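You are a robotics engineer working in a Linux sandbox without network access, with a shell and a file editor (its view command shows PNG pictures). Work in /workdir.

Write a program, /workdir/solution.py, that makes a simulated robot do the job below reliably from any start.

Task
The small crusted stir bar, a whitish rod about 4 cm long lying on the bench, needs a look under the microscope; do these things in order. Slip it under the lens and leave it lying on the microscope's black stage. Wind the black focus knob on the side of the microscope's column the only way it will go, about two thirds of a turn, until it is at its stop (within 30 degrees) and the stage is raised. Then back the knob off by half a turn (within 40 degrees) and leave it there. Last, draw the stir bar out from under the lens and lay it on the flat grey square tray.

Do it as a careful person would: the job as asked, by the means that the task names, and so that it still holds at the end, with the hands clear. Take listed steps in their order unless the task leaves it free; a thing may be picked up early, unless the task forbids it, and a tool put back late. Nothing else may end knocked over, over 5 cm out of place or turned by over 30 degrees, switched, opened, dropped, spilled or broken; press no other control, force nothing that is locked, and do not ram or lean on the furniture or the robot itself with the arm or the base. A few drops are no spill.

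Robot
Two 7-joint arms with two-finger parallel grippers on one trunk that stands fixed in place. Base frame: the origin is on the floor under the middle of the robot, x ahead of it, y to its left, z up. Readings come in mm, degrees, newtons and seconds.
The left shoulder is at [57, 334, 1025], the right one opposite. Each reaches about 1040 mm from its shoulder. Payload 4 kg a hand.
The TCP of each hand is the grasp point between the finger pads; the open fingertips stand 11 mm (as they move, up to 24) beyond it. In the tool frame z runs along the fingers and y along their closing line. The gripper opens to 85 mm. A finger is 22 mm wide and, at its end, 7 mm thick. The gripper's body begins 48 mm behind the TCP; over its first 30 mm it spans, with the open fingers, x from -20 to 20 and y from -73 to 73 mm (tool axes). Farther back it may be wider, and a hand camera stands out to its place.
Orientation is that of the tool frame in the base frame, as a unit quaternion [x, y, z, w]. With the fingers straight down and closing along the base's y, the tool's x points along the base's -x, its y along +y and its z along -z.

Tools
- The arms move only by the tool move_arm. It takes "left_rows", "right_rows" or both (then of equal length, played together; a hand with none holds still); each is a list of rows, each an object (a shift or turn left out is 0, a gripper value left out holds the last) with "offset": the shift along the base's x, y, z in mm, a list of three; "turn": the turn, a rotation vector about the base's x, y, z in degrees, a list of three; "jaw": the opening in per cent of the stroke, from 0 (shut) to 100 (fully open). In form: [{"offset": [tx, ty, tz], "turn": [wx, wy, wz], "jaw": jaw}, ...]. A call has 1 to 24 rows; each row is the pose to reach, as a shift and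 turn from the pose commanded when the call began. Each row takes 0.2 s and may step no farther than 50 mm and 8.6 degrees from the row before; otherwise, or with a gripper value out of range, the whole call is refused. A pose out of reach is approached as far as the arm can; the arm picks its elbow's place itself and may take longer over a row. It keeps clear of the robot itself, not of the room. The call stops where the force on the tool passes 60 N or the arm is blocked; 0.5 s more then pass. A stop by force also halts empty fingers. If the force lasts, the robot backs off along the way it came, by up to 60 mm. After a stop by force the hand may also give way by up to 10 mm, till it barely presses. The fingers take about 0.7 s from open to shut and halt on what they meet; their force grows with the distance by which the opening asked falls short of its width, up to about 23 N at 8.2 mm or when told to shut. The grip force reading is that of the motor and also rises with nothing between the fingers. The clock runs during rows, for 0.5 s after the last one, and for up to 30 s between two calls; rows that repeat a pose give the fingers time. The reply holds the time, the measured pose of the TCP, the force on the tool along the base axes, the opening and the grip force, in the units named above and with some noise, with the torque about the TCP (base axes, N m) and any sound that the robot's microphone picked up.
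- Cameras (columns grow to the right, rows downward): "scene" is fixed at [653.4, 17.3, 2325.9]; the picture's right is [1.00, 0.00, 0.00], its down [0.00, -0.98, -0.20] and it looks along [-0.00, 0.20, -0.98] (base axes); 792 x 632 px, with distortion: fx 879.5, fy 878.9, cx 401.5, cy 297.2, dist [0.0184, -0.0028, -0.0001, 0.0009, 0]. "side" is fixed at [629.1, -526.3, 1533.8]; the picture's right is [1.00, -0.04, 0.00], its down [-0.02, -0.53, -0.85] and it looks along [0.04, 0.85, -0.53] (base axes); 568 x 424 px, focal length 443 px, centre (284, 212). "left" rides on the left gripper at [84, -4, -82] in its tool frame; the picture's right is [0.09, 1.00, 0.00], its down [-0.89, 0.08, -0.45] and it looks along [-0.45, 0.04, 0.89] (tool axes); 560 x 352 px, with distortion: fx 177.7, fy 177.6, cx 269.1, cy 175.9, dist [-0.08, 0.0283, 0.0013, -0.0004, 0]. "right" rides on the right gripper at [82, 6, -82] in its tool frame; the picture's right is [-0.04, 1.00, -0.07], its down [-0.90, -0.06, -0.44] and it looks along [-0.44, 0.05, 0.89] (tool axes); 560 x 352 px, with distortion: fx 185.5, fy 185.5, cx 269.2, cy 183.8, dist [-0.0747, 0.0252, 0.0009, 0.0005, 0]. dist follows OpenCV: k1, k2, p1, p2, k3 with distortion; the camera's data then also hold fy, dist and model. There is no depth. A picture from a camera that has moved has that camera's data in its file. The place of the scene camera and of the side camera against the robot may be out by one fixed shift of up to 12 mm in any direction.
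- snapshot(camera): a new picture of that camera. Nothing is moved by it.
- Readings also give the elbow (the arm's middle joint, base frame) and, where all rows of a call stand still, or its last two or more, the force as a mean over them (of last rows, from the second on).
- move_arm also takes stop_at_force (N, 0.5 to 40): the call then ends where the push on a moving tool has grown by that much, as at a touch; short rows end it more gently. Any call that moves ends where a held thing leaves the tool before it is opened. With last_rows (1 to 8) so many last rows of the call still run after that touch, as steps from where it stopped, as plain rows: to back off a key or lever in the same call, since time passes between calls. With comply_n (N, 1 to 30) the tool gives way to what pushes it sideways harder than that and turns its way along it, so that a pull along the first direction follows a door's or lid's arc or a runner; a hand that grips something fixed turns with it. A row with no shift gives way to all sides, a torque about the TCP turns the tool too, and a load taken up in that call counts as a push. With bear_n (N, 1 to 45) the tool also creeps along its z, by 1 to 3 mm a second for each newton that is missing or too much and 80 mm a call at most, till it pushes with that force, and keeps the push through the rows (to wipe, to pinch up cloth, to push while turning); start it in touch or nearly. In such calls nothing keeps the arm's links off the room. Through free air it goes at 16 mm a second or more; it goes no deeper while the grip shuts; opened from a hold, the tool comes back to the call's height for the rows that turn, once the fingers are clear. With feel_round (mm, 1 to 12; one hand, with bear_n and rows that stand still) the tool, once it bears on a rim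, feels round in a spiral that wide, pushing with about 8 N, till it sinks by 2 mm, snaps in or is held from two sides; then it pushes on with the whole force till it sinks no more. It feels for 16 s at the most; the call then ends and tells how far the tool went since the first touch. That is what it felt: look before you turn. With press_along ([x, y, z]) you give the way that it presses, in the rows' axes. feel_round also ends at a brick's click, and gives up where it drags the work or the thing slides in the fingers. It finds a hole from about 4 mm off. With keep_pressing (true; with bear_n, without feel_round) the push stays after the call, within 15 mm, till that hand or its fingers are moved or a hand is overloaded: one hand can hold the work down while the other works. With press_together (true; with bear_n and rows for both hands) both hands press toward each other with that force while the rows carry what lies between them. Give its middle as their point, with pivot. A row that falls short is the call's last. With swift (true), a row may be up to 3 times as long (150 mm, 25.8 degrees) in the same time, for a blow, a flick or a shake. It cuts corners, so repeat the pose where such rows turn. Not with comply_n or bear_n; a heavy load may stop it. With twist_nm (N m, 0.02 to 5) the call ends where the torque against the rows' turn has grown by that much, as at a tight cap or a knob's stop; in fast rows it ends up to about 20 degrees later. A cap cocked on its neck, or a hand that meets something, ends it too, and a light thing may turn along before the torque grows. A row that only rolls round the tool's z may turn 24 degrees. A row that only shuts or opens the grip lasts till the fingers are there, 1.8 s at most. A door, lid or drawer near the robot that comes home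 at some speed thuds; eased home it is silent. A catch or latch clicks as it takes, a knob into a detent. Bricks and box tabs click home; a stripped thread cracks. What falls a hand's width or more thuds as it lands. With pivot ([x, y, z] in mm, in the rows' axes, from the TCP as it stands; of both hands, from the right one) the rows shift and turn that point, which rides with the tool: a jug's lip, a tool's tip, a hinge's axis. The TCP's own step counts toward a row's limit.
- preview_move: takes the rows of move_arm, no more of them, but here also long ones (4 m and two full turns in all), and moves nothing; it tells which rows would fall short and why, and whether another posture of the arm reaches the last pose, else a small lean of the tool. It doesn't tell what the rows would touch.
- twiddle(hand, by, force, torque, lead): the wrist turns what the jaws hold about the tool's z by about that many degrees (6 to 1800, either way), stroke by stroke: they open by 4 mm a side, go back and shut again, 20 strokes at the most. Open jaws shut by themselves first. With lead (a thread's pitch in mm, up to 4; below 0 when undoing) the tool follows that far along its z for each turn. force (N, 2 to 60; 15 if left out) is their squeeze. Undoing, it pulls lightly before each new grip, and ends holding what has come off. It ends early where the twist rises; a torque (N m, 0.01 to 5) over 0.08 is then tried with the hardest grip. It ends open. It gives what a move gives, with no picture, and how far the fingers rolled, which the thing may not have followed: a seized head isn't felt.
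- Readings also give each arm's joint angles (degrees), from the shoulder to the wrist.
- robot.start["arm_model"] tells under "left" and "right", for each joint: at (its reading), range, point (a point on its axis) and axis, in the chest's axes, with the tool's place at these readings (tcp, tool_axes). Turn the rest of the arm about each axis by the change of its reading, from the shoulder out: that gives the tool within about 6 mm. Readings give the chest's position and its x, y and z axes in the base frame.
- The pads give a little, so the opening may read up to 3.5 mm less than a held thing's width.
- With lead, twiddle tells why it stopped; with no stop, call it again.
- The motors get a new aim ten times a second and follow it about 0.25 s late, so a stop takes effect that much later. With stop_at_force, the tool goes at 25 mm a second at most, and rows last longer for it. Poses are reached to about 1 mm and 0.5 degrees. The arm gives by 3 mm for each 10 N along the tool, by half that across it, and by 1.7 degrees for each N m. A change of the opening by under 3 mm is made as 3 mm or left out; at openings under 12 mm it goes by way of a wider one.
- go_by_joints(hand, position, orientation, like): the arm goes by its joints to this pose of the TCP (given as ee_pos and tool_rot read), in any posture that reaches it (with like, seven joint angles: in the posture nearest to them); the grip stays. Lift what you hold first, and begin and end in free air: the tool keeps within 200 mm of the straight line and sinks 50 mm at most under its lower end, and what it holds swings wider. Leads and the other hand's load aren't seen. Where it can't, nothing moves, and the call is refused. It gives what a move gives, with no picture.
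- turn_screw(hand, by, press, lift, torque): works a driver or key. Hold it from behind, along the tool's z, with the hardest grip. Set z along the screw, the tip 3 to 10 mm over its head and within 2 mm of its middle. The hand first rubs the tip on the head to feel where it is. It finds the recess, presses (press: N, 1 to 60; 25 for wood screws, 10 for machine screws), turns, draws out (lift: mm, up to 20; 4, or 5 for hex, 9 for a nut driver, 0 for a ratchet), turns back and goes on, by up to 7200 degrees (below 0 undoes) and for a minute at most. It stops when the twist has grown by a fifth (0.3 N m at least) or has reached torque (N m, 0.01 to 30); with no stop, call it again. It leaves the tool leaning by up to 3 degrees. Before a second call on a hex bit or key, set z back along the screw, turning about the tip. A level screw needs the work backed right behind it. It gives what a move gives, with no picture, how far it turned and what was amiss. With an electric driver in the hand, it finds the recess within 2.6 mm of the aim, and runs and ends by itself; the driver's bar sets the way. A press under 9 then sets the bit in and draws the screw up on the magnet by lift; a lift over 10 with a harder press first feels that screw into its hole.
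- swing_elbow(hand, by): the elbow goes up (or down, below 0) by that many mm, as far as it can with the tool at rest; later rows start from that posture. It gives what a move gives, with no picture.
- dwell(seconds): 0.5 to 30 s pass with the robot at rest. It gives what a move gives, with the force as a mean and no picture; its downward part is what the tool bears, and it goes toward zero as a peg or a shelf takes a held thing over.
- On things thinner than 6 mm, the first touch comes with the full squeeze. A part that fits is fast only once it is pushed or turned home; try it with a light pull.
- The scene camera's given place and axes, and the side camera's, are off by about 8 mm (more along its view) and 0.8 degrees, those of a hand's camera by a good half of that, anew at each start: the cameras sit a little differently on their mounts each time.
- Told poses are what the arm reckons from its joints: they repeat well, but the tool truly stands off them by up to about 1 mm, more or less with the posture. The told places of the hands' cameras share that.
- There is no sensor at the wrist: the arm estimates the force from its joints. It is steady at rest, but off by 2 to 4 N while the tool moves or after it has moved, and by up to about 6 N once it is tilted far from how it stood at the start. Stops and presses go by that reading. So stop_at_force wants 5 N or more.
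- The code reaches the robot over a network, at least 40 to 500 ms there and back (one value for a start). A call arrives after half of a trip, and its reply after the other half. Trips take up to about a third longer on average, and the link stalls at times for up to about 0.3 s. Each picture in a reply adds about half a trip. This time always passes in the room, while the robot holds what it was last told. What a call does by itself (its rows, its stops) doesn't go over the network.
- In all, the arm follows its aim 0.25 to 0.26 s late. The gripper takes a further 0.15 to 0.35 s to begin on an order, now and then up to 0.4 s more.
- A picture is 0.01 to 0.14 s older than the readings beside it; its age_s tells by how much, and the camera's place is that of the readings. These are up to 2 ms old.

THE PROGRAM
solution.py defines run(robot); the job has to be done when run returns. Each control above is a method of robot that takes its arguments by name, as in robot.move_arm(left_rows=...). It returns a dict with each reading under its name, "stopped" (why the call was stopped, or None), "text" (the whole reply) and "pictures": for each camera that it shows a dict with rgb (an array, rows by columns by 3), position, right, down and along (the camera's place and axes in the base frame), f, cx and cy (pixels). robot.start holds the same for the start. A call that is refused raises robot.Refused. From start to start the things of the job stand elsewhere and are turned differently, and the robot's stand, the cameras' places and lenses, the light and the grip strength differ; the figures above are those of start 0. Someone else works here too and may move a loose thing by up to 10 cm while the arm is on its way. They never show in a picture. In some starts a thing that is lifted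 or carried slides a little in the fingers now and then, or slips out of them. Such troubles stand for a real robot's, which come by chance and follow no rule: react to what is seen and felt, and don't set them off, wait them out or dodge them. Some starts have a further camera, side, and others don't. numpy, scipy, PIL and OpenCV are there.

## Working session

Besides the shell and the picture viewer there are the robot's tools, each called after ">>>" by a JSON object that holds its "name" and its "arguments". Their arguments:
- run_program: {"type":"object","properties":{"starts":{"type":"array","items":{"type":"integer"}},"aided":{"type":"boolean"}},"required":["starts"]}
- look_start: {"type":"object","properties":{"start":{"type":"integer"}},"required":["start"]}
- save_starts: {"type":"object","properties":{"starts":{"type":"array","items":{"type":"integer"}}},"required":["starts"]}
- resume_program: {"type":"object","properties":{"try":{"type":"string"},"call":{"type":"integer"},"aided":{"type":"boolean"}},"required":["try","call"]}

Start 0 reads:
t: 0.0
left_ee_pos: [273.8, 607.3, 1208.3]
left_tool_rot: [0.0, 1.0, -0.001, 0.0]
left_contact_force: [0.0, 0.0, 0.0]
left_ft_torque: [0.0, 0.0, 0.0]
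left_gripper_width: 85.2
left_grip_force: 0.0
left_joint angles: [-34.6, 5.9, 21.3, 70.8, -2.3, 103.8, -124.8]
left_elbow: [94.1, 360.0, 1442.9]
right_ee_pos: [360.1, -110.3, 1168.4]
right_tool_rot: [0.0, 1.0, 0.0, 0.0]
right_contact_force: [0.0, 0.0, 0.0]
right_ft_torque: [0.0, 0.0, 0.0]
right_gripper_width: 85.2
right_grip_force: 0.0
right_joint angles: [35.2, 8.2, -1.1, 75.1, 0.2, 96.7, 143.8]
right_elbow: [111.9, -299.9, 1441.0]
chest position: [0.1, -0.1, 1024.8]
chest axes: [[1.0, -0.0003, 0.0], [0.0003, 1.0, 0.0], [0.0, 0.0, 1.0]]
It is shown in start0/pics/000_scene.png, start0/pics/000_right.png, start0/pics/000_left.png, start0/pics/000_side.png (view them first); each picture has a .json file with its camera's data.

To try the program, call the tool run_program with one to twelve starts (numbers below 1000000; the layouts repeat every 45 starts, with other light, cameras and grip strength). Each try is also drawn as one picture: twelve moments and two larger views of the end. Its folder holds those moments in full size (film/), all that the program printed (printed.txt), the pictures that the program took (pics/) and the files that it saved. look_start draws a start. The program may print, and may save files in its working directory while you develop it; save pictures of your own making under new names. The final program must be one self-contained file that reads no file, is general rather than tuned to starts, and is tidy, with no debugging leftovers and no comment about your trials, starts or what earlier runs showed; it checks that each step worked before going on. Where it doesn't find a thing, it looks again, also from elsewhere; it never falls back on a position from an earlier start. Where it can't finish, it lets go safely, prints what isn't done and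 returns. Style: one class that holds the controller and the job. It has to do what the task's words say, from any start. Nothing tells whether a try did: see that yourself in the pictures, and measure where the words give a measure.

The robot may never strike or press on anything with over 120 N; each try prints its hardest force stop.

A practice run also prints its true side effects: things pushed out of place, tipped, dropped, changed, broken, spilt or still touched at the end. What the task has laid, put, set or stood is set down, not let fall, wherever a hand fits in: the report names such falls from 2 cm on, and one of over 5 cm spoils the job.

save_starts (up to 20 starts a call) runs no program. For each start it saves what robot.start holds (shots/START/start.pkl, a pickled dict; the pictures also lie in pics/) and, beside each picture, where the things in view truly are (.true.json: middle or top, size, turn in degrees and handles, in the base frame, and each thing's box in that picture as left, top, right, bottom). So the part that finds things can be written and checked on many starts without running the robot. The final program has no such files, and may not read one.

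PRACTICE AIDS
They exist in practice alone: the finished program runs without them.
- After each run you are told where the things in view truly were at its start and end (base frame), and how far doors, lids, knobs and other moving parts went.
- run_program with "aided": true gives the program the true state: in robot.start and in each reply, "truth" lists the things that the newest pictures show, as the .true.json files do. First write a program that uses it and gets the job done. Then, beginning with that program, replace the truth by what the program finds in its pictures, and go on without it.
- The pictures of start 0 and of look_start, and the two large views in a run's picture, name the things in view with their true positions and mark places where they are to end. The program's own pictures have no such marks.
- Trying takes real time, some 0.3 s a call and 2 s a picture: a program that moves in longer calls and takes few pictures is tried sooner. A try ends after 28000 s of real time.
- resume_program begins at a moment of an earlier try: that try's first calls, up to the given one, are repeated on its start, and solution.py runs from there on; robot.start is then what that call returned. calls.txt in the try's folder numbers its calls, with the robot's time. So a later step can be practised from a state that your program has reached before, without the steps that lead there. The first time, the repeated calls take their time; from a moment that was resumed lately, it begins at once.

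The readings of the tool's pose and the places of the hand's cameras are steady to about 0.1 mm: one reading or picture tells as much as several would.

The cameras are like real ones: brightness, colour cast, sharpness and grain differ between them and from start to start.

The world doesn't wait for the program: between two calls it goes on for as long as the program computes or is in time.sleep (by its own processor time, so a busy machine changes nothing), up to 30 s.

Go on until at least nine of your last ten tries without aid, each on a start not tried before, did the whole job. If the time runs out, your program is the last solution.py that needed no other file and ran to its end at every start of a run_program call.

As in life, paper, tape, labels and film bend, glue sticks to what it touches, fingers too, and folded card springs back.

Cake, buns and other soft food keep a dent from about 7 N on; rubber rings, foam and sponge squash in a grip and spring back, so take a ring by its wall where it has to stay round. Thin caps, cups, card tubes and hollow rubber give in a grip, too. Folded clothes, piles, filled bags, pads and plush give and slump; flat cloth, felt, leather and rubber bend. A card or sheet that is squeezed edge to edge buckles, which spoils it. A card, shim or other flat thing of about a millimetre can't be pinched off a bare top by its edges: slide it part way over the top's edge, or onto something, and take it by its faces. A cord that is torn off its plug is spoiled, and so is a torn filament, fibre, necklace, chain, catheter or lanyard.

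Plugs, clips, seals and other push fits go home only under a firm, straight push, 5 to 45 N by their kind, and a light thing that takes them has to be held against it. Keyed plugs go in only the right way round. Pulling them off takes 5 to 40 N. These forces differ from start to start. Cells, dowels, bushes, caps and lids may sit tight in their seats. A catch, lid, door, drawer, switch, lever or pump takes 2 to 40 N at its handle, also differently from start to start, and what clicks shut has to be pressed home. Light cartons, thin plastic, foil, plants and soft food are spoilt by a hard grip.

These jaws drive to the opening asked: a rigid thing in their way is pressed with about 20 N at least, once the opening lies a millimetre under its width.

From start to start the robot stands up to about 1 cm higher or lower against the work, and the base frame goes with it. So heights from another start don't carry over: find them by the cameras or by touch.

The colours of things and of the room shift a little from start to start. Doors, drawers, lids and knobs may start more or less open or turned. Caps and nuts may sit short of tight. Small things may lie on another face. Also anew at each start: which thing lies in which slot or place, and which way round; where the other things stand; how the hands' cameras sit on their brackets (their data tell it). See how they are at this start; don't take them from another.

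```bash
cd /workdir && ls -laR . | head -50 && for f in start0/pics/*.json; do echo $f; cat $f; echo; done; nproc; free -g; python3 -c "import cv2, numpy, scipy; print(cv2.__version__, numpy.__version__, scipy.__version__)"; python3 --version
```

```text
.:
total 16
drwxr-xr-x  4 agent agent 4096 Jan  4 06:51 .
drwxr-xr-x 22 root  root  4096 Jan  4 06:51 ..
drwxr-xr-x  2 agent agent 4096 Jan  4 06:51 pics
drwxr-xr-x  3 agent agent 4096 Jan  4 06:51 start0

./pics:
total 8
drwxr-xr-x 2 agent agent 4096 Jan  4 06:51 .
drwxr-xr-x 4 agent agent 4096 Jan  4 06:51 ..

./start0:
total 12
drwxr-xr-x 3 agent agent 4096 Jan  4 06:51 .
drwxr-xr-x 4 agent agent 4096 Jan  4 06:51 ..
drwxr-xr-x 2 agent agent 4096 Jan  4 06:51 pics

./start0/pics:
total 1312
drwxr-xr-x 2 agent agent   4096 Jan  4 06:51 .
drwxr-xr-x 3 agent agent   4096 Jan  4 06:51 ..
-rw-r--r-- 1 agent agent    273 Jan  1  1970 000_left.json
-rw-r--r-- 1 agent agent 214158 Jan  1  1970 000_left.png
-rw-r--r-- 1 agent agent    274 Jan  1  1970 000_right.json
-rw-r--r-- 1 agent agent 234283 Jan  1  1970 000_right.png
-rw-r--r-- 1 agent agent    270 Jan  1  1970 000_scene.json
-rw-r--r-- 1 agent agent 567635 Jan  1  1970 000_scene.png
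-rw-r--r-- 1 agent agent    196 Jan  1  1970 000_side.json
-rw-r--r-- 1 agent agent 292854 Jan  1  1970 000_side.png
start0/pics/000_left.json
{"position": [189.7, 602.5, 1291.8], "right": [-0.0908, 0.9958, -0.001], "down": [0.8885, 0.0815, 0.4515], "along": [0.4497, 0.0401, -0.8923], "f": 177.7, "cx": 269.1, "cy": 175.9, "fy": 177.6, "dist": [-0.08, 0.0283, 0.0013, -0.0004, 0], "model": "radial", "age_s": 0.076}
start0/pics/000_right.json
{"position": [277.3, -104.3, 1249.8], "right": [0.0367, 0.9968, 0.0708], "down": [0.8954, -0.0643, 0.4405], "along": [0.4437, 0.0472, -0.8949], "f": 185.5, "cx": 269.2, "cy": 183.8, "fy": 185.5, "dist": [-0.0747, 0.0252, 0.0009, 0.0005, 0], "model": "radial", "age_s": 0.08}
start0/pics/000_scene.json
{"position": [653.4, 17.3, 2325.9], "right": [1.0, 0.0012, 0.0], "down": [0.0012, -0.9788, -0.2049], "along": [-0.0002, 0.2049, -0.9788], "f": 879.5, "cx": 401.5, "cy": 297.2, "fy": 878.9, "dist": [0.0184, -0.0028, -0.0001, 0.0009, 0], "model": "radial", "age_s": 0.068}
start0/pics/000_side.json
{"position": [629.1, -526.3, 1533.8], "right": [0.9991, -0.0424, 0.0], "down": [-0.0226, -0.5315, -0.8468], "along": [0.0359, 0.846, -0.5319], "f": 443.3, "cx": 284.0, "cy": 212.0, "age_s": 0.084}
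2
               total        used        free      shared  buff/cache   available
Mem:               3           0           3           0           0           3
Swap:              0           0           0
4.12.0 2.3.5 1.16.1
Python 3.13.15
```

View /workdir/start0/pics/000_scene.png

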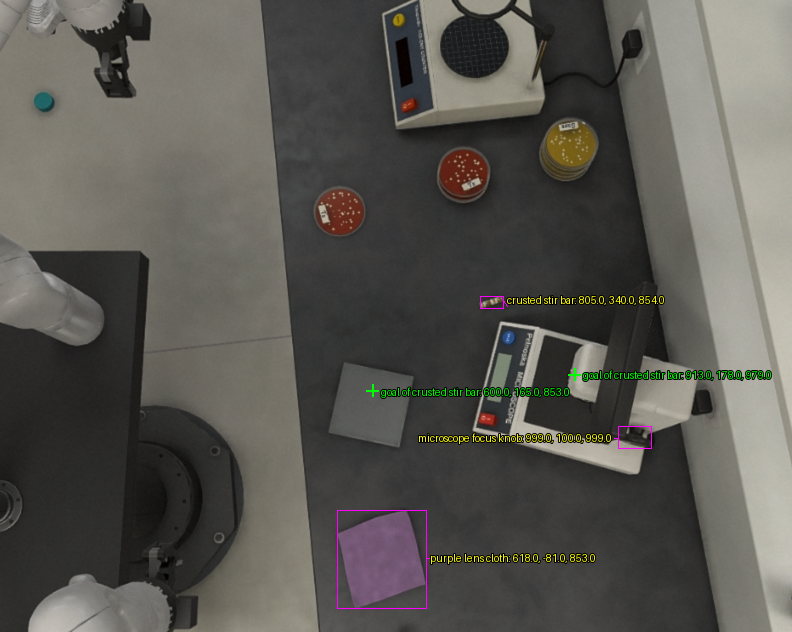

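View /workdir/start0/pics/000_side.png

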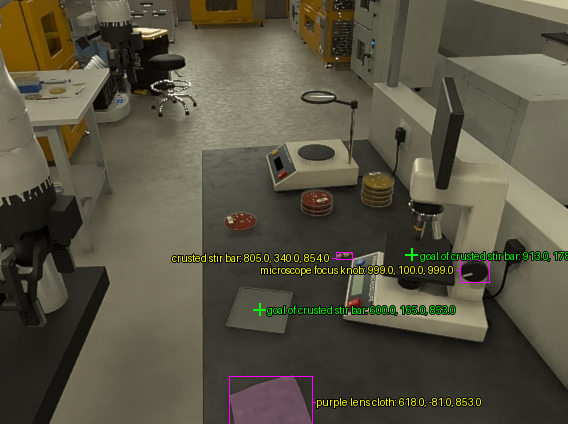

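View /workdir/start0/pics/000_right.png

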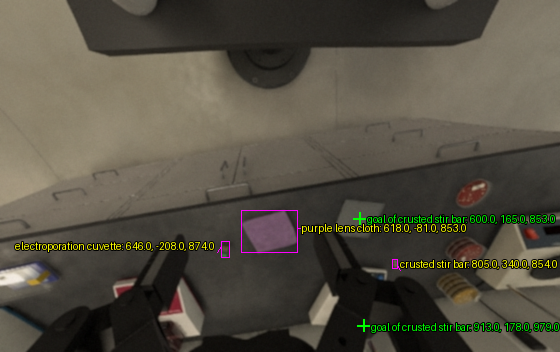

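View /workdir/start0/pics/000_left.png

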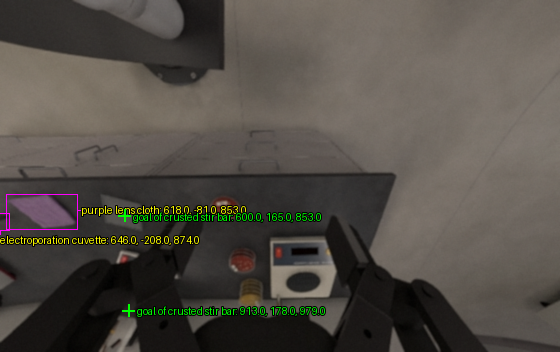

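>>> {"name": "save_starts", "arguments": {"starts": [0,1,2,3,4,5,6,7,8,9,10,11,12,13,14,15,16,17,18,19]}}

```text
shots/0: start.pkl, pics/000_scene.true.json, pics/000_right.true.json, pics/000_left.true.json, pics/000_side.true.json
shots/1: start.pkl, pics/000_scene.true.json, pics/000_right.true.json, pics/000_left.true.json, pics/000_side.true.json
shots/2: start.pkl, pics/000_scene.true.json, pics/000_right.true.json, pics/000_left.true.json, pics/000_side.true.json
shots/3: start.pkl, pics/000_scene.true.json, pics/000_right.true.json, pics/000_left.true.json, pics/000_side.true.json
shots/4: start.pkl, pics/000_scene.true.json, pics/000_right.true.json, pics/000_left.true.json, pics/000_side.true.json
shots/5: start.pkl, pics/000_scene.true.json, pics/000_right.true.json, pics/000_left.true.json, pics/000_side.true.json
shots/6: start.pkl, pics/000_scene.true.json, pics/000_right.true.json, pics/000_left.true.json, pics/000_side.true.json
shots/7: start.pkl, pics/000_scene.true.json, pics/000_right.true.json, pics/000_left.true.json, pics/000_side.true.json
shots/8: start.pkl, pics/000_scene.true.json, pics/000_right.true.json, pics/000_left.true.json, pics/000_side.true.json
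shots/9: start.pkl, pics/000_scene.true.json, pics/000_right.true.json, pics/000_left.true.json, pics/000_side.true.json
shots/10: start.pkl, pics/000_scene.true.json, pics/000_right.true.json, pics/000_left.true.json, pics/000_side.true.json
shots/11: start.pkl, pics/000_scene.true.json, pics/000_right.true.json, pics/000_left.true.json, pics/000_side.true.json
shots/12: start.pkl, pics/000_scene.true.json, pics/000_right.true.json, pics/000_left.true.json, pics/000_side.true.json
shots/13: start.pkl, pics/000_scene.true.json, pics/000_right.true.json, pics/000_left.true.json, pics/000_side.true.json
shots/14: start.pkl, pics/000_scene.true.json, pics/000_right.true.json, pics/000_left.true.json, pics/000_side.true.json
shots/15: start.pkl, pics/000_scene.true.json, pics/000_right.true.json, pics/000_left.true.json, pics/000_side.true.json
shots/16: start.pkl, pics/000_scene.true.json, pics/000_right.true.json, pics/000_left.true.json, pics/000_side.true.json
shots/17: start.pkl, pics/000_scene.true.json, pics/000_right.true.json, pics/000_left.true.json, pics/000_side.true.json
shots/18: start.pkl, pics/000_scene.true.json, pics/000_right.true.json, pics/000_left.true.json, pics/000_side.true.json
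shots/19: start.pkl, pics/000_scene.true.json, pics/000_right.true.json, pics/000_left.true.json, pics/000_side.true.json
```

```bash
cd /workdir && ls -R shots | head -40; ls pics | head
```

```text
shots:
0
1
10
11
12
13
14
15
16
17
18
19
2
3
4
5
6
7
8
9

shots/0:
pics
start.pkl

shots/0/pics:
000_left.json
000_left.png
000_left.true.json
000_right.json
000_right.png
000_right.true.json
000_scene.json
000_scene.png
000_scene.true.json
000_side.json
000_side.png
000_side.true.json
```

```bash
cd /workdir && cat shots/0/pics/000_scene.true.json; echo; cat shots/0/pics/000_side.true.json; echo; python3 -c "
import pickle
s=pickle.load(open('shots/0/start.pkl','rb'))
for k,v in s.items():
    if k=='pictures':
        for c,p in v.items(): print(c,{a:(b.shape if hasattr(b,'shape') else b) for a,b in p.items()})
    else: print(k,':',v)
"
```

```text
{"time_s": 0.0, "things": [{"name": "crusted stir bar", "centre": [805.0, 340.0, 854.0], "size": [38.0, 8.0, 8.0], "yaw": -162.0, "tilt": 0, "foot_top_z": [849.0, 858.0], "box": [480, 296, 503, 308]}, {"name": "microscope stage", "top": [913.0, 178.0, 979.0], "size": [120.0, 100.0], "yaw": -105.0}, {"name": "microscope focus knob", "centre": [999.0, 100.0, 999.0], "handles": [[998.0, 97.0, 999.0]], "moves": "turns", "axis": [0.27, 0.96, 0.0], "pivot": [1003.0, 116.0, 999.0], "now": -0.0, "shut_open": [0.0, 240.0], "box": [618, 426, 651, 448]}, {"name": "slide tray", "top": [600.0, 165.0, 853.0], "size": [110.0, 110.0], "yaw": -12.0}, {"name": "purple lens cloth", "centre": [618.0, -81.0, 853.0], "corners": [[659.0, -7.0, 854.0], [546.0, -43.0, 852.0], [576.0, -158.0, 855.0], [689.0, -122.0, 853.0]], "top_z": 855.0, "own_corners": [[576.0, -158.0, 855.0], [689.0, -122.0, 853.0], [659.0, -7.0, 854.0], [546.0, -43.0, 852.0]],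 "lies_open": 1.0, "box": [337, 510, 426, 608]}, {"name": "electroporation cuvette", "centre": [646.0, -208.0, 874.0], "size": [12.0, 12.0, 49.0], "yaw": -107.0, "tilt": 0, "foot_top_z": [849.0, 898.0]}]}
{"time_s": 0.0, "things": [{"name": "crusted stir bar", "centre": [805.0, 340.0, 854.0], "size": [38.0, 8.0, 8.0], "yaw": -162.0, "tilt": 0, "foot_top_z": [849.0, 858.0], "box": [336, 252, 352, 259]}, {"name": "microscope stage", "top": [913.0, 178.0, 979.0], "size": [120.0, 100.0], "yaw": -105.0}, {"name": "microscope focus knob", "centre": [999.0, 100.0, 999.0], "handles": [[998.0, 97.0, 999.0]], "moves": "turns", "axis": [0.27, 0.96, 0.0], "pivot": [1003.0, 116.0, 999.0], "now": -0.0, "shut_open": [0.0, 240.0], "box": [460, 260, 489, 282]}, {"name": "slide tray", "top": [600.0, 165.0, 853.0], "size": [110.0, 110.0], "yaw": -12.0}, {"name": "purple lens cloth", "centre": [618.0, -81.0, 853.0], "corners": [[659.0, -7.0, 854.0], [546.0, -43.0, 852.0], [576.0, -158.0, 855.0], [689.0, -122.0, 853.0]], "top_z": 855.0, "own_corners": [[576.0, -158.0, 855.0], [689.0, -122.0, 853.0], [659.0, -7.0, 854.0], [546.0, -43.0, 852.0]], "lies_open": 1.0, "box": [229, 376, 312, 424]}, {"name": "electroporation cuvette", "centre": [646.0, -208.0, 874.0], "size": [12.0, 12.0, 49.0], "yaw": -107.0, "tilt": 0, "foot_top_z": [849.0, 898.0]}]}
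stopped : None
text : t: 0.0
left_ee_pos: [273.8, 607.3, 1208.3]
left_tool_rot: [0.0, 1.0, -0.001, 0.0]
left_contact_force: [0.0, 0.0, 0.0]
left_ft_torque: [0.0, 0.0, 0.0]
left_gripper_width: 85.2
left_grip_force: 0.0
left_joint angles: [-34.6, 5.9, 21.3, 70.8, -2.3, 103.8, -124.8]
left_elbow: [94.1, 360.0, 1442.9]
right_ee_pos: [360.1, -110.3, 1168.4]
right_tool_rot: [0.0, 1.0, 0.0, 0.0]
right_contact_force: [0.0, 0.0, 0.0]
right_ft_torque: [0.0, 0.0, 0.0]
right_gripper_width: 85.2
right_grip_force: 0.0
right_joint angles: [35.2, 8.2, -1.1, 75.1, 0.2, 96.7, 143.8]
right_elbow: [111.9, -299.9, 1441.0]
chest position: [0.1, -0.1, 1024.8]
chest axes: [[1.0, -0.0003, 0.0], [0.0003, 1.0, 0.0], [0.0, 0.0, 1.0]]
t : 0.0
left_ee_pos : [273.8, 607.3, 1208.3]
left_tool_rot : [0.0, 1.0, -0.001, 0.0]
left_contact_force : [0.0, 0.0, 0.0]
left_ft_torque : [0.0, 0.0, 0.0]
left_gripper_width : 85.2
left_grip_force : 0.0
left_joint angles : [-34.6, 5.9, 21.3, 70.8, -2.3, 103.8, -124.8]
left_elbow : [94.1, 360.0, 1442.9]
right_ee_pos : [360.1, -110.3, 1168.4]
right_tool_rot : [0.0, 1.0, 0.0, 0.0]
right_contact_force : [0.0, 0.0, 0.0]
right_ft_torque : [0.0, 0.0, 0.0]
right_gripper_width : 85.2
right_grip_force : 0.0
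right_joint angles : [35.2, 8.2, -1.1, 75.1, 0.2, 96.7, 143.8]
right_elbow : [111.9, -299.9, 1441.0]
chest position : [0.1, -0.1, 1024.8]
chest axes : [[1.0, -0.0003, 0.0], [0.0003, 1.0, 0.0], [0.0, 0.0, 1.0]]
scene {'position': (3,), 'right': (3,), 'down': (3,), 'along': (3,), 'f': 879.5, 'cx': 401.5, 'cy': 297.2, 'fy': 878.9, 'dist': (5,), 'model': 'radial', 'age_s': 0.068, 'rgb': (632, 792, 3)}
right {'position': (3,), 'right': (3,), 'down': (3,), 'along': (3,), 'f': 185.5, 'cx': 269.2, 'cy': 183.8, 'fy': 185.5, 'dist': (5,), 'model': 'radial', 'age_s': 0.08, 'rgb': (352, 560, 3)}
left {'position': (3,), 'right': (3,), 'down': (3,), 'along': (3,), 'f': 177.7, 'cx': 269.1, 'cy': 175.9, 'fy': 177.6, 'dist': (5,), 'model': 'radial', 'age_s': 0.076, 'rgb': (352, 560, 3)}
side {'position': (3,), 'right': (3,), 'down': (3,), 'along': (3,), 'f': 443.3, 'cx': 284.0, 'cy': 212.0, 'age_s': 0.084, 'rgb': (424, 568, 3)}
arm_model : {'left': {'at': [-34.57, 5.87, 21.3, 70.77, -2.25, 103.78, -124.77], 'range': [[-175.0, 175.0], [-126.0, 126.0], [-175.0, 175.0], [2.0, 145.0], [-175.0, 175.0], [-117.0, 117.0], [-175.0, 175.0]], 'point': [[60.0, 330.0, -128.4], [57.0, 334.4, 0.0], [71.0, 351.9, 209.3], [94.0, 360.5, 418.3], [214.7, 523.3, 467.6], [273.5, 607.7, 492.8], [273.7, 607.4, 325.3]], 'axis': [[0.0, 0.0, -1.0], [-0.5674, 0.8234, 0.0], [0.0842, 0.058, 0.9948], [-0.8262, 0.5622, 0.0371], [0.5537, 0.7981, 0.2376], [-0.8215, 0.5703, -0.001], [0.0005, -0.0011, -1.0]], 'slides': [False, False, False, False, False, False, False], 'tcp': [273.8, 607.3, 183.3], 'tool_axes': [[-1.0, 0.0, -0.0005], [0.0, 1.0, -0.0011], [0.0005, -0.0011, -1.0]]}, 'right': {'at': [35.15, 8.18, -1.07, 75.14, 0.17, 96.67, 143.78], 'range': [[-175.0, 175.0], [-126.0, 126.0], [-175.0, 175.0], [2.0, 145.0], [-175.0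, 175.0], [-117.0, 117.0], [-175.0, 175.0]], 'point': [[60.0, -330.0, -128.4], [63.1, -334.4, 0.0], [91.2, -322.4, 208.2], [111.9, -300.0, 416.5], [275.2, -172.6, 440.8], [360.0, -110.3, 453.1], [360.0, -110.2, 285.6]], 'axis': [[0.0, 0.0, 1.0], [-0.5758, 0.8176, 0.0], [-0.1163, -0.0819, -0.9898], [-0.5908, 0.8068, 0.0027], [-0.8015, -0.5865, -0.1164], [-0.5905, 0.807, -0.0002], [-0.0003, 0.0001, 1.0]], 'slides': [False, False, False, False, False, False, False], 'tcp': [360.0, -110.2, 143.6], 'tool_axes': [[-1.0, 0.0004, -0.0003], [0.0004, 1.0, -0.0001], [0.0003, -0.0001, -1.0]]}}
```

>>> {"name": "save_starts", "arguments": {"starts": [20,21,22,23,24,25,26,27,28,29,30,31,32,33,34,35,36,37,38,39]}}

```text
shots/20: start.pkl, pics/000_scene.true.json, pics/000_right.true.json, pics/000_left.true.json, pics/000_side.true.json
shots/21: start.pkl, pics/000_scene.true.json, pics/000_right.true.json, pics/000_left.true.json, pics/000_side.true.json
shots/22: start.pkl, pics/000_scene.true.json, pics/000_right.true.json, pics/000_left.true.json, pics/000_side.true.json
shots/23: start.pkl, pics/000_scene.true.json, pics/000_right.true.json, pics/000_left.true.json, pics/000_side.true.json
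shots/24: start.pkl, pics/000_scene.true.json, pics/000_right.true.json, pics/000_left.true.json, pics/000_side.true.json
shots/25: start.pkl, pics/000_scene.true.json, pics/000_right.true.json, pics/000_left.true.json, pics/000_side.true.json
shots/26: start.pkl, pics/000_scene.true.json, pics/000_right.true.json, pics/000_left.true.json, pics/000_side.true.json
shots/27: start.pkl, pics/000_scene.true.json, pics/000_right.true.json, pics/000_left.true.json, pics/000_side.true.json
shots/28: start.pkl, pics/000_scene.true.json, pics/000_right.true.json, pics/000_left.true.json, pics/000_side.true.json
shots/29: start.pkl, pics/000_scene.true.json, pics/000_right.true.json, pics/000_left.true.json, pics/000_side.true.json
shots/30: start.pkl, pics/000_scene.true.json, pics/000_right.true.json, pics/000_left.true.json, pics/000_side.true.json
shots/31: start.pkl, pics/000_scene.true.json, pics/000_right.true.json, pics/000_left.true.json, pics/000_side.true.json
shots/32: start.pkl, pics/000_scene.true.json, pics/000_right.true.json, pics/000_left.true.json, pics/000_side.true.json
shots/33: start.pkl, pics/000_scene.true.json, pics/000_right.true.json, pics/000_left.true.json, pics/000_side.true.json
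shots/34: start.pkl, pics/000_scene.true.json, pics/000_right.true.json, pics/000_left.true.json, pics/000_side.true.json
shots/35: start.pkl, pics/000_scene.true.json, pics/000_right.true.json, pics/000_left.true.json, pics/000_side.true.json
shots/36: start.pkl, pics/000_scene.true.json, pics/000_right.true.json, pics/000_left.true.json, pics/000_side.true.json
shots/37: start.pkl, pics/000_scene.true.json, pics/000_right.true.json, pics/000_left.true.json, pics/000_side.true.json
shots/38: start.pkl, pics/000_scene.true.json, pics/000_right.true.json, pics/000_left.true.json, pics/000_side.true.json
shots/39: start.pkl, pics/000_scene.true.json, pics/000_right.true.json, pics/000_left.true.json, pics/000_side.true.json
```

>>> {"name": "save_starts", "arguments": {"starts": [40,41,42,43,44,45,46,47,48,49,50,51,52,53,54,55,56,57,58,59]}}

```text
shots/40: start.pkl, pics/000_scene.true.json, pics/000_right.true.json, pics/000_left.true.json, pics/000_side.true.json
shots/41: start.pkl, pics/000_scene.true.json, pics/000_right.true.json, pics/000_left.true.json, pics/000_side.true.json
shots/42: start.pkl, pics/000_scene.true.json, pics/000_right.true.json, pics/000_left.true.json, pics/000_side.true.json
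shots/43: start.pkl, pics/000_scene.true.json, pics/000_right.true.json, pics/000_left.true.json, pics/000_side.true.json
shots/44: start.pkl, pics/000_scene.true.json, pics/000_right.true.json, pics/000_left.true.json, pics/000_side.true.json
shots/45: start.pkl, pics/000_scene.true.json, pics/000_right.true.json, pics/000_left.true.json, pics/000_side.true.json
shots/46: start.pkl, pics/000_scene.true.json, pics/000_right.true.json, pics/000_left.true.json, pics/000_side.true.json
shots/47: start.pkl, pics/000_scene.true.json, pics/000_right.true.json, pics/000_left.true.json, pics/000_side.true.json
shots/48: start.pkl, pics/000_scene.true.json, pics/000_right.true.json, pics/000_left.true.json, pics/000_side.true.json
shots/49: start.pkl, pics/000_scene.true.json, pics/000_right.true.json, pics/000_left.true.json, pics/000_side.true.json
shots/50: start.pkl, pics/000_scene.true.json, pics/000_right.true.json, pics/000_left.true.json, pics/000_side.true.json
shots/51: start.pkl, pics/000_scene.true.json, pics/000_right.true.json, pics/000_left.true.json, pics/000_side.true.json
shots/52: start.pkl, pics/000_scene.true.json, pics/000_right.true.json, pics/000_left.true.json, pics/000_side.true.json
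shots/53: start.pkl, pics/000_scene.true.json, pics/000_right.true.json, pics/000_left.true.json, pics/000_side.true.json
shots/54: start.pkl, pics/000_scene.true.json, pics/000_right.true.json, pics/000_left.true.json, pics/000_side.true.json
shots/55: start.pkl, pics/000_scene.true.json, pics/000_right.true.json, pics/000_left.true.json, pics/000_side.true.json
shots/56: start.pkl, pics/000_scene.true.json, pics/000_right.true.json, pics/000_left.true.json, pics/000_side.true.json
shots/57: start.pkl, pics/000_scene.true.json, pics/000_right.true.json, pics/000_left.true.json, pics/000_side.true.json
shots/58: start.pkl, pics/000_scene.true.json, pics/000_right.true.json, pics/000_left.true.json, pics/000_side.true.json
shots/59: start.pkl, pics/000_scene.true.json, pics/000_right.true.json, pics/000_left.true.json, pics/000_side.true.json
```

```bash
cd /workdir && cat > tab.py <<'E'
import json,glob,pickle,os,sys
for s in sorted(int(x) for x in os.listdir('shots')):
    th={}
    for f in glob.glob(f'shots/{s}/pics/*.true.json'):
        for t in json.load(open(f))['things']: th[t['name']]=t
    st=pickle.load(open(f'shots/{s}/start.pkl','rb'))
    b=th.get('crusted stir bar'); g=th.get('microscope stage'); k=th.get('microscope focus knob'); t=th.get('slide tray')
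    print(s,'side' in st['pictures'],'bar',b and (b['centre'],b['size'],b['yaw'],b['foot_top_z']),'stage',g and (g['top'],g['size'],g['yaw']),'knob',k and (k['centre'],k['axis'],k['now'],k['shut_open']),'tray',t and (t['top'],t['size'],t['yaw']),[n for n in th if n not in('crusted stir bar','microscope stage','microscope focus knob','slide tray')])
E
python3 tab.py | sed 's/\.0\b//g'
```

```text
0 True bar ([805, 340, 854], [38, 8, 8], -162, [849, 858]) stage ([913, 178, 979], [120, 100], -105) knob ([999, 100, 999], [0.27, 0.96, 0], -0, [0, 240]) tray ([600, 165, 853], [110, 110], -12) ['purple lens cloth', 'electroporation cuvette']Traceback (most recent call last):
  File "/workdir/tab.py", line 8, in <module>
    print(s,'side' in st['pictures'],'bar',b and (b['centre'],b['size'],b['yaw'],b['foot_top_z']),'stage',g and (g['top'],g['size'],g['yaw']),'knob',k and (k['centre'],k['axis'],k['now'],k['shut_open']),'tray',t and (t['top'],t['size'],t['yaw']),[n for n in th if n not in('crusted stir bar','microscope stage','microscope focus knob','slide tray')])
                                                                                                                                                                                                                         ~^^^^^^^
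KeyError: 'top'
```

```bash
cd /workdir && cat shots/1/pics/000_scene.true.json; echo; cat > tab.py <<'E'
import json,glob,pickle,os,sys
def truth(s):
    th={}
    for f in sorted(glob.glob(f'/workdir/shots/{s}/pics/*.true.json')):
        for t in json.load(open(f))['things']: th[t['name']]=t
    return th
if __name__=='__main__':
  for s in sorted(int(x) for x in os.listdir('shots')):
    th=truth(s)
    st=pickle.load(open(f'shots/{s}/start.pkl','rb'))
    b=th.get('crusted stir bar'); g=th.get('microscope stage'); k=th.get('microscope focus knob'); t=th.get('slide tray')
    print(s,'B',b and (b['centre'],b['size'],b['yaw'],b['foot_top_z'][0]),'S',g and (g['top'],g['size'],g['yaw']),'K',k and (k['centre'],k['axis'][:2],k['now'],k['shut_open']),'T',t and (t.get('top',t.get('centre')),t['size'],t['yaw']))
E
python3 tab.py | sed 's/\.0\b//g; s/, /,/g'
```

```text
{"time_s": 0.0, "things": [{"name": "crusted stir bar", "centre": [670.0, 247.0, 858.0], "size": [38.0, 8.0, 8.0], "yaw": -102.0, "tilt": 0, "foot_top_z": [854.0, 862.0], "box": [491, 325, 505, 339]}, {"name": "microscope stage", "top": [864.0, 5.0, 984.0], "size": [120.0, 100.0], "yaw": -108.0}, {"name": "microscope focus knob", "centre": [946.0, -78.0, 1004.0], "handles": [[944.0, -81.0, 1004.0]], "moves": "turns", "axis": [0.31, 0.95, 0.0], "pivot": [951.0, -62.0, 1004.0], "now": -0.0, "shut_open": [0.0, 240.0], "box": [510, 515, 531, 539]}, {"name": "slide tray", "top": [534.0, 22.0, 858.0], "size": [110.0, 110.0], "yaw": 1.0}, {"name": "purple lens cloth", "centre": [557.0, -241.0, 857.0], "corners": [[601.0, -169.0, 858.0], [487.0, -200.0, 857.0], [511.0, -315.0, 859.0], [626.0, -285.0, 857.0]], "top_z": 859.0, "own_corners": [[511.0, -315.0, 859.0], [626.0, -285.0, 857.0], [601.0, -169.0, 858.0], [487.0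, -200.0, 857.0]], "lies_open": 1.0, "box": [285, 433, 360, 504]}, {"name": "slide tray", "centre": [534.0, 22.0, 857.0], "size": [120.0, 120.0, 6.0], "yaw": 1.0, "tilt": 0, "foot_top_z": [854.0, 860.0], "box": [354, 333, 427, 407]}, {"name": "colony counter power switch", "centre": [641.0, 518.0, 905.0], "handles": [[637.0, 517.0, 910.0]], "moves": "turns", "axis": [-0.07, 1.0, 0.0], "pivot": [643.0, 518.0, 903.0], "now": -10.0, "shut_open": [-10.0, 10.0], "box": [553, 226, 568, 236]}, {"name": "colony counter zero key", "centre": [631.0, 682.0, 904.0], "handles": [[629.0, 682.0, 908.0]], "moves": "slides", "axis": [0.54, 0.04, -0.84], "now": -0.0, "shut_open": [0.0, 2.0], "box": [593, 174, 603, 182]}, {"name": "electroporation cuvette", "centre": [658.0, -447.0, 878.0], "size": [12.0, 12.0, 49.0], "yaw": -67.0, "tilt": 0, "foot_top_z": [854.0, 903.0], "box": [289, 572, 300, 583]}]}
0 B ([805,340,854],[38,8,8],-162,849) S ([913,178,979],[120,100],-105) K ([999,100,999],[0.27,0.96],-0,[0,240]) T ([600,165,853],[110,110],-12)
1 B ([670,247,858],[38,8,8],-102,854) S ([864,5,984],[120,100],-108) K ([946,-78,1004],[0.31,0.95],-0,[0,240]) T ([534,22,857],[120,120,6],1)
2 B ([727,202,852],[38,8,8],62,848) S ([914,-54,978],[120,100],-116) K ([984,-147,998],[0.44,0.9],-0,[0,240]) T ([647,-60,852],[110,110],-14)
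3 B ([868,198,847],[38,8,8],-6,843) S ([913,-16,973],[120,100],-118) K ([980,-111,993],[0.46,0.89],-0,[0,240]) T ([586,-31,846],[120,120,6],-20)
4 B ([743,384,850],[38,8,8],178,846) S ([947,123,976],[120,100],-109) K ([1027,40,996],[0.33,0.94],-0,[0,240]) T ([645,126,850],[110,110],19)
5 B ([747,236,853],[38,8,8],159,849) S ([873,6,979],[120,100],-118) K ([940,-88,999],[0.47,0.88],-0,[0,240]) T ([602,7,852],[120,120,6],2)
6 B ([624,-223,847],[38,8,8],126,843) S ([710,-624,973],[120,100],-158) K ([701,-739,993],[0.92,0.38],-0,[0,240]) T ([448,-453,846],[120,120,6],-32)
7 B ([854,-256,856],[38,8,8],55,852) S ([732,-502,982],[120,100],-155) K ([727,-617,1002],[0.91,0.42],-0,[0,240]) T ([552,-339,856],[110,110],-52)
8 B ([484,316,848],[38,8,8],34,844) S ([867,132,974],[120,100],-108) K ([949,50,994],[0.31,0.95],-0,[0,240]) T ([617,87,847],[120,120,6],10)
9 B ([587,289,850],[38,8,8],-45,846) S ([907,164,976],[120,100],-106) K ([992,85,996],[0.28,0.96],-0,[0,240]) T ([543,104,849],[120,120,6],7)
10 B ([545,131,861],[38,8,8],65,857) S ([895,76,987],[120,100],-112) K ([971,-11,1007],[0.37,0.93],-0,[0,240]) T ([663,44,861],[110,110],-5)
11 B ([456,415,845],[38,8,8],-159,841) S ([889,195,971],[120,100],-106) K ([973,115,991],[0.28,0.96],-0,[0,240]) T ([530,142,844],[120,120,6],1)
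12 B ([725,324,846],[38,8,8],57,842) S ([959,40,972],[120,100],-117) K ([1028,-53,992],[0.45,0.89],-0,[0,240]) T ([600,49,846],[110,110],12)
13 B ([573,-145,864],[38,8,8],78,860) S ([674,-589,990],[120,100],-160) K ([659,-704,1010],[0.94,0.33],-0,[0,240]) T ([503,-414,863],[120,120,6],-59)
14 B ([645,403,862],[38,8,8],-8,858) S ([959,78,988],[120,100],-114) K ([1031,-12,1008],[0.41,0.91],-0,[0,240]) T ([652,126,861],[120,120,6],-13)
15 B ([527,178,848],[38,8,8],142,843) S ([897,76,973],[120,100],-116) K ([968,-16,993],[0.43,0.9],-0,[0,240]) T ([630,69,847],[110,110],-8)
16 B ([697,324,849],[38,8,8],100,845) S ([869,90,975],[120,100],-113) K ([944,1,995],[0.39,0.92],-0,[0,240]) T ([598,63,848],[120,120,6],1)
17 B ([619,249,846],[38,8,8],-120,842) S ([938,29,972],[120,100],-113) K ([1013,-59,992],[0.38,0.92],-0,[0,240]) T ([711,17,846],[110,110],-9)
18 B ([690,285,850],[38,8,8],163,846) S ([886,47,976],[120,100],-113) K ([960,-41,996],[0.39,0.92],-0,[0,240]) T ([528,25,849],[120,120,6],0)
19 B ([814,366,846],[38,8,8],-105,842) S ([893,22,972],[120,100],-115) K ([964,-69,992],[0.42,0.91],-0,[0,240]) T ([582,104,845],[120,120,6],-18)
20 B ([687,418,846],[38,8,8],-84,842) S ([876,107,972],[120,100],-111) K ([953,21,992],[0.37,0.93],-0,[0,240]) T ([567,167,845],[120,120,6],-4)
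21 B ([614,259,855],[38,8,8],-151,851) S ([901,144,981],[120,100],-106) K ([985,65,1001],[0.28,0.96],-0,[0,240]) T ([562,84,854],[120,120,6],11)
22 B ([591,274,848],[38,8,8],105,844) S ([879,-37,974],[120,100],-112) K ([956,-123,994],[0.37,0.93],-0,[0,240]) T ([533,-49,847],[120,120,6],-7)
23 B ([642,349,852],[38,8,8],-63,848) S ([885,49,978],[120,100],-115) K ([955,-43,998],[0.43,0.9],-0,[0,240]) T ([536,38,851],[120,120,6],9)
24 B ([679,183,857],[38,8,8],-81,853) S ([872,116,983],[120,100],-113) K ([947,27,1003],[0.39,0.92],-0,[0,240]) T ([520,101,856],[120,120,6],2)
25 B ([587,580,851],[38,8,8],128,847) S ([851,158,977],[120,100],-105) K ([937,80,997],[0.26,0.96],-0,[0,240]) T ([524,189,850],[120,120,6],-3)
26 B ([723,218,852],[38,8,8],-86,848) S ([929,-34,978],[120,100],-117) K ([997,-128,998],[0.46,0.89],-0,[0,240]) T ([621,-65,851],[120,120,6],12)
27 B ([473,153,860],[38,8,8],-104,856) S ([898,-4,986],[120,100],-110) K ([977,-89,1006],[0.34,0.94],-0,[0,240]) T ([618,-24,859],[120,120,6],5)
28 B ([695,71,846],[38,8,8],-2,842) S ([889,59,972],[120,100],-115) K ([960,-32,992],[0.42,0.91],-0,[0,240]) T ([522,58,845],[120,120,6],0)
29 B ([532,405,845],[38,8,8],-69,840) S ([870,125,970],[120,100],-112) K ([947,38,990],[0.37,0.93],-0,[0,240]) T ([533,101,843],[120,120,6],-17)
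30 B ([766,322,849],[38,8,8],108,845) S ([898,53,975],[120,100],-113) K ([973,-35,995],[0.39,0.92],-0,[0,240]) T ([586,127,848],[120,120,6],8)
31 B ([781,177,862],[38,8,8],18,858) S ([935,-30,988],[120,100],-116) K ([1004,-123,1008],[0.44,0.9],-0,[0,240]) T ([546,-19,861],[120,120,6],-4)
32 B ([544,256,855],[38,8,8],121,851) S ([870,25,981],[120,100],-117) K ([938,-69,1001],[0.46,0.89],-0,[0,240]) T ([566,94,854],[120,120,6],13)
33 B ([629,-375,852],[38,8,8],49,848) S ([741,-516,978],[120,100],-156) K ([736,-631,998],[0.91,0.41],-0,[0,240]) T ([540,-285,851],[120,120,6],-43)
34 B ([674,-86,855],[38,8,8],-11,851) S ([876,-9,981],[120,100],-113) K ([949,-98,1001],[0.4,0.92],-0,[0,240]) T ([567,-57,854],[120,120,6],-18)
35 B ([656,366,863],[38,8,8],-103,859) S ([890,7,989],[120,100],-114) K ([963,-83,1009],[0.41,0.91],-0,[0,240]) T ([578,58,862],[120,120,6],-8)
36 B ([627,376,861],[38,8,8],114,856) S ([871,112,986],[120,100],-109) K ([951,30,1006],[0.32,0.95],-0,[0,240]) T ([637,90,860],[110,110],-11)
37 B ([666,82,845],[38,8,8],-133,841) S ([910,69,971],[120,100],-112) K ([985,-19,991],[0.38,0.93],-0,[0,240]) T ([556,52,844],[120,120,6],-4)
38 B ([496,181,848],[38,8,8],179,844) S ([886,42,974],[120,100],-115) K ([957,-48,994],[0.42,0.91],-0,[0,240]) T ([576,81,847],[120,120,6],-6)
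39 B ([515,252,847],[38,8,8],-56,843) S ([900,106,973],[120,100],-111) K ([977,20,993],[0.36,0.93],-0,[0,240]) T ([677,80,847],[110,110],-13)
40 B ([513,83,848],[38,8,8],60,843) S ([878,-44,973],[120,100],-119) K ([943,-139,993],[0.48,0.88],-0,[0,240]) T ([562,-57,846],[120,120,6],-1)
41 B ([647,327,855],[38,8,8],-25,851) S ([933,152,981],[120,100],-109) K ([1013,69,1001],[0.32,0.95],-0,[0,240]) T ([622,202,854],[120,120,6],0)
42 B ([533,352,849],[38,8,8],64,845) S ([927,126,975],[120,100],-112) K ([1002,38,995],[0.38,0.93],-0,[0,240]) T ([560,104,848],[120,120,6],12)
43 B ([694,251,852],[38,8,8],-28,848) S ([907,52,978],[120,100],-113) K ([981,-37,998],[0.39,0.92],-0,[0,240]) T ([683,25,852],[110,110],-12)
44 B ([593,158,863],[38,8,8],-175,859) S ([944,18,989],[120,100],-107) K ([1027,-62,1009],[0.29,0.96],-0,[0,240]) T ([697,-15,863],[110,110],-7)
45 B ([805,340,854],[38,8,8],-162,849) S ([913,178,979],[120,100],-105) K ([999,100,999],[0.27,0.96],-0,[0,240]) T ([600,165,853],[110,110],-12)
46 B ([670,247,858],[38,8,8],-102,854) S ([864,5,984],[120,100],-108) K ([946,-78,1004],[0.31,0.95],-0,[0,240]) T ([534,22,857],[120,120,6],1)
47 B ([727,202,852],[38,8,8],62,848) S ([914,-54,978],[120,100],-116) K ([984,-147,998],[0.44,0.9],-0,[0,240]) T ([647,-60,851],[120,120,6],-14)
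48 B ([868,198,847],[38,8,8],-6,843) S ([913,-16,973],[120,100],-118) K ([980,-111,993],[0.46,0.89],-0,[0,240]) T ([586,-31,846],[120,120,6],-20)
49 B ([743,384,850],[38,8,8],178,846) S ([947,123,976],[120,100],-109) K ([1027,40,996],[0.33,0.94],-0,[0,240]) T ([645,126,850],[110,110],19)
50 B ([747,236,853],[38,8,8],159,849) S ([873,6,979],[120,100],-118) K ([940,-88,999],[0.47,0.88],-0,[0,240]) T ([602,7,853],[110,110],2)
51 B ([624,-223,847],[38,8,8],126,843) S ([710,-624,973],[120,100],-158) K ([701,-739,993],[0.92,0.38],-0,[0,240]) T ([448,-453,846],[120,120,6],-32)
52 B ([854,-256,856],[38,8,8],55,852) S ([732,-502,982],[120,100],-155) K ([727,-617,1002],[0.91,0.42],-0,[0,240]) T ([552,-339,855],[120,120,6],-52)
53 B ([484,316,848],[38,8,8],34,844) S ([867,132,974],[120,100],-108) K ([949,50,994],[0.31,0.95],-0,[0,240]) T ([617,87,847],[120,120,6],10)
54 B ([587,289,850],[38,8,8],-45,846) S ([907,164,976],[120,100],-106) K ([992,85,996],[0.28,0.96],-0,[0,240]) T ([543,104,849],[120,120,6],7)
55 B ([545,131,861],[38,8,8],65,857) S ([895,76,987],[120,100],-112) K ([971,-11,1007],[0.37,0.93],-0,[0,240]) T ([663,44,861],[110,110],-5)
56 B ([456,415,845],[38,8,8],-159,841) S ([889,195,971],[120,100],-106) K ([973,115,991],[0.28,0.96],-0,[0,240]) T ([530,142,844],[120,120,6],1)
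57 B ([725,323,846],[38,8,8],57,842) S ([959,40,972],[120,100],-117) K ([1028,-53,992],[0.45,0.89],-0,[0,240]) T ([600,49,845],[120,120,6],12)
58 B ([573,-145,864],[38,8,8],78,860) S ([674,-589,990],[120,100],-160) K ([659,-704,1010],[0.94,0.33],-0,[0,240]) T ([503,-414,863],[120,120,6],-59)
59 B ([644,403,862],[38,8,8],-8,858) S ([958,79,988],[120,100],-114) K ([1031,-11,1008],[0.41,0.91],-0,[0,240]) T ([652,126,862],[110,110],-13)
```

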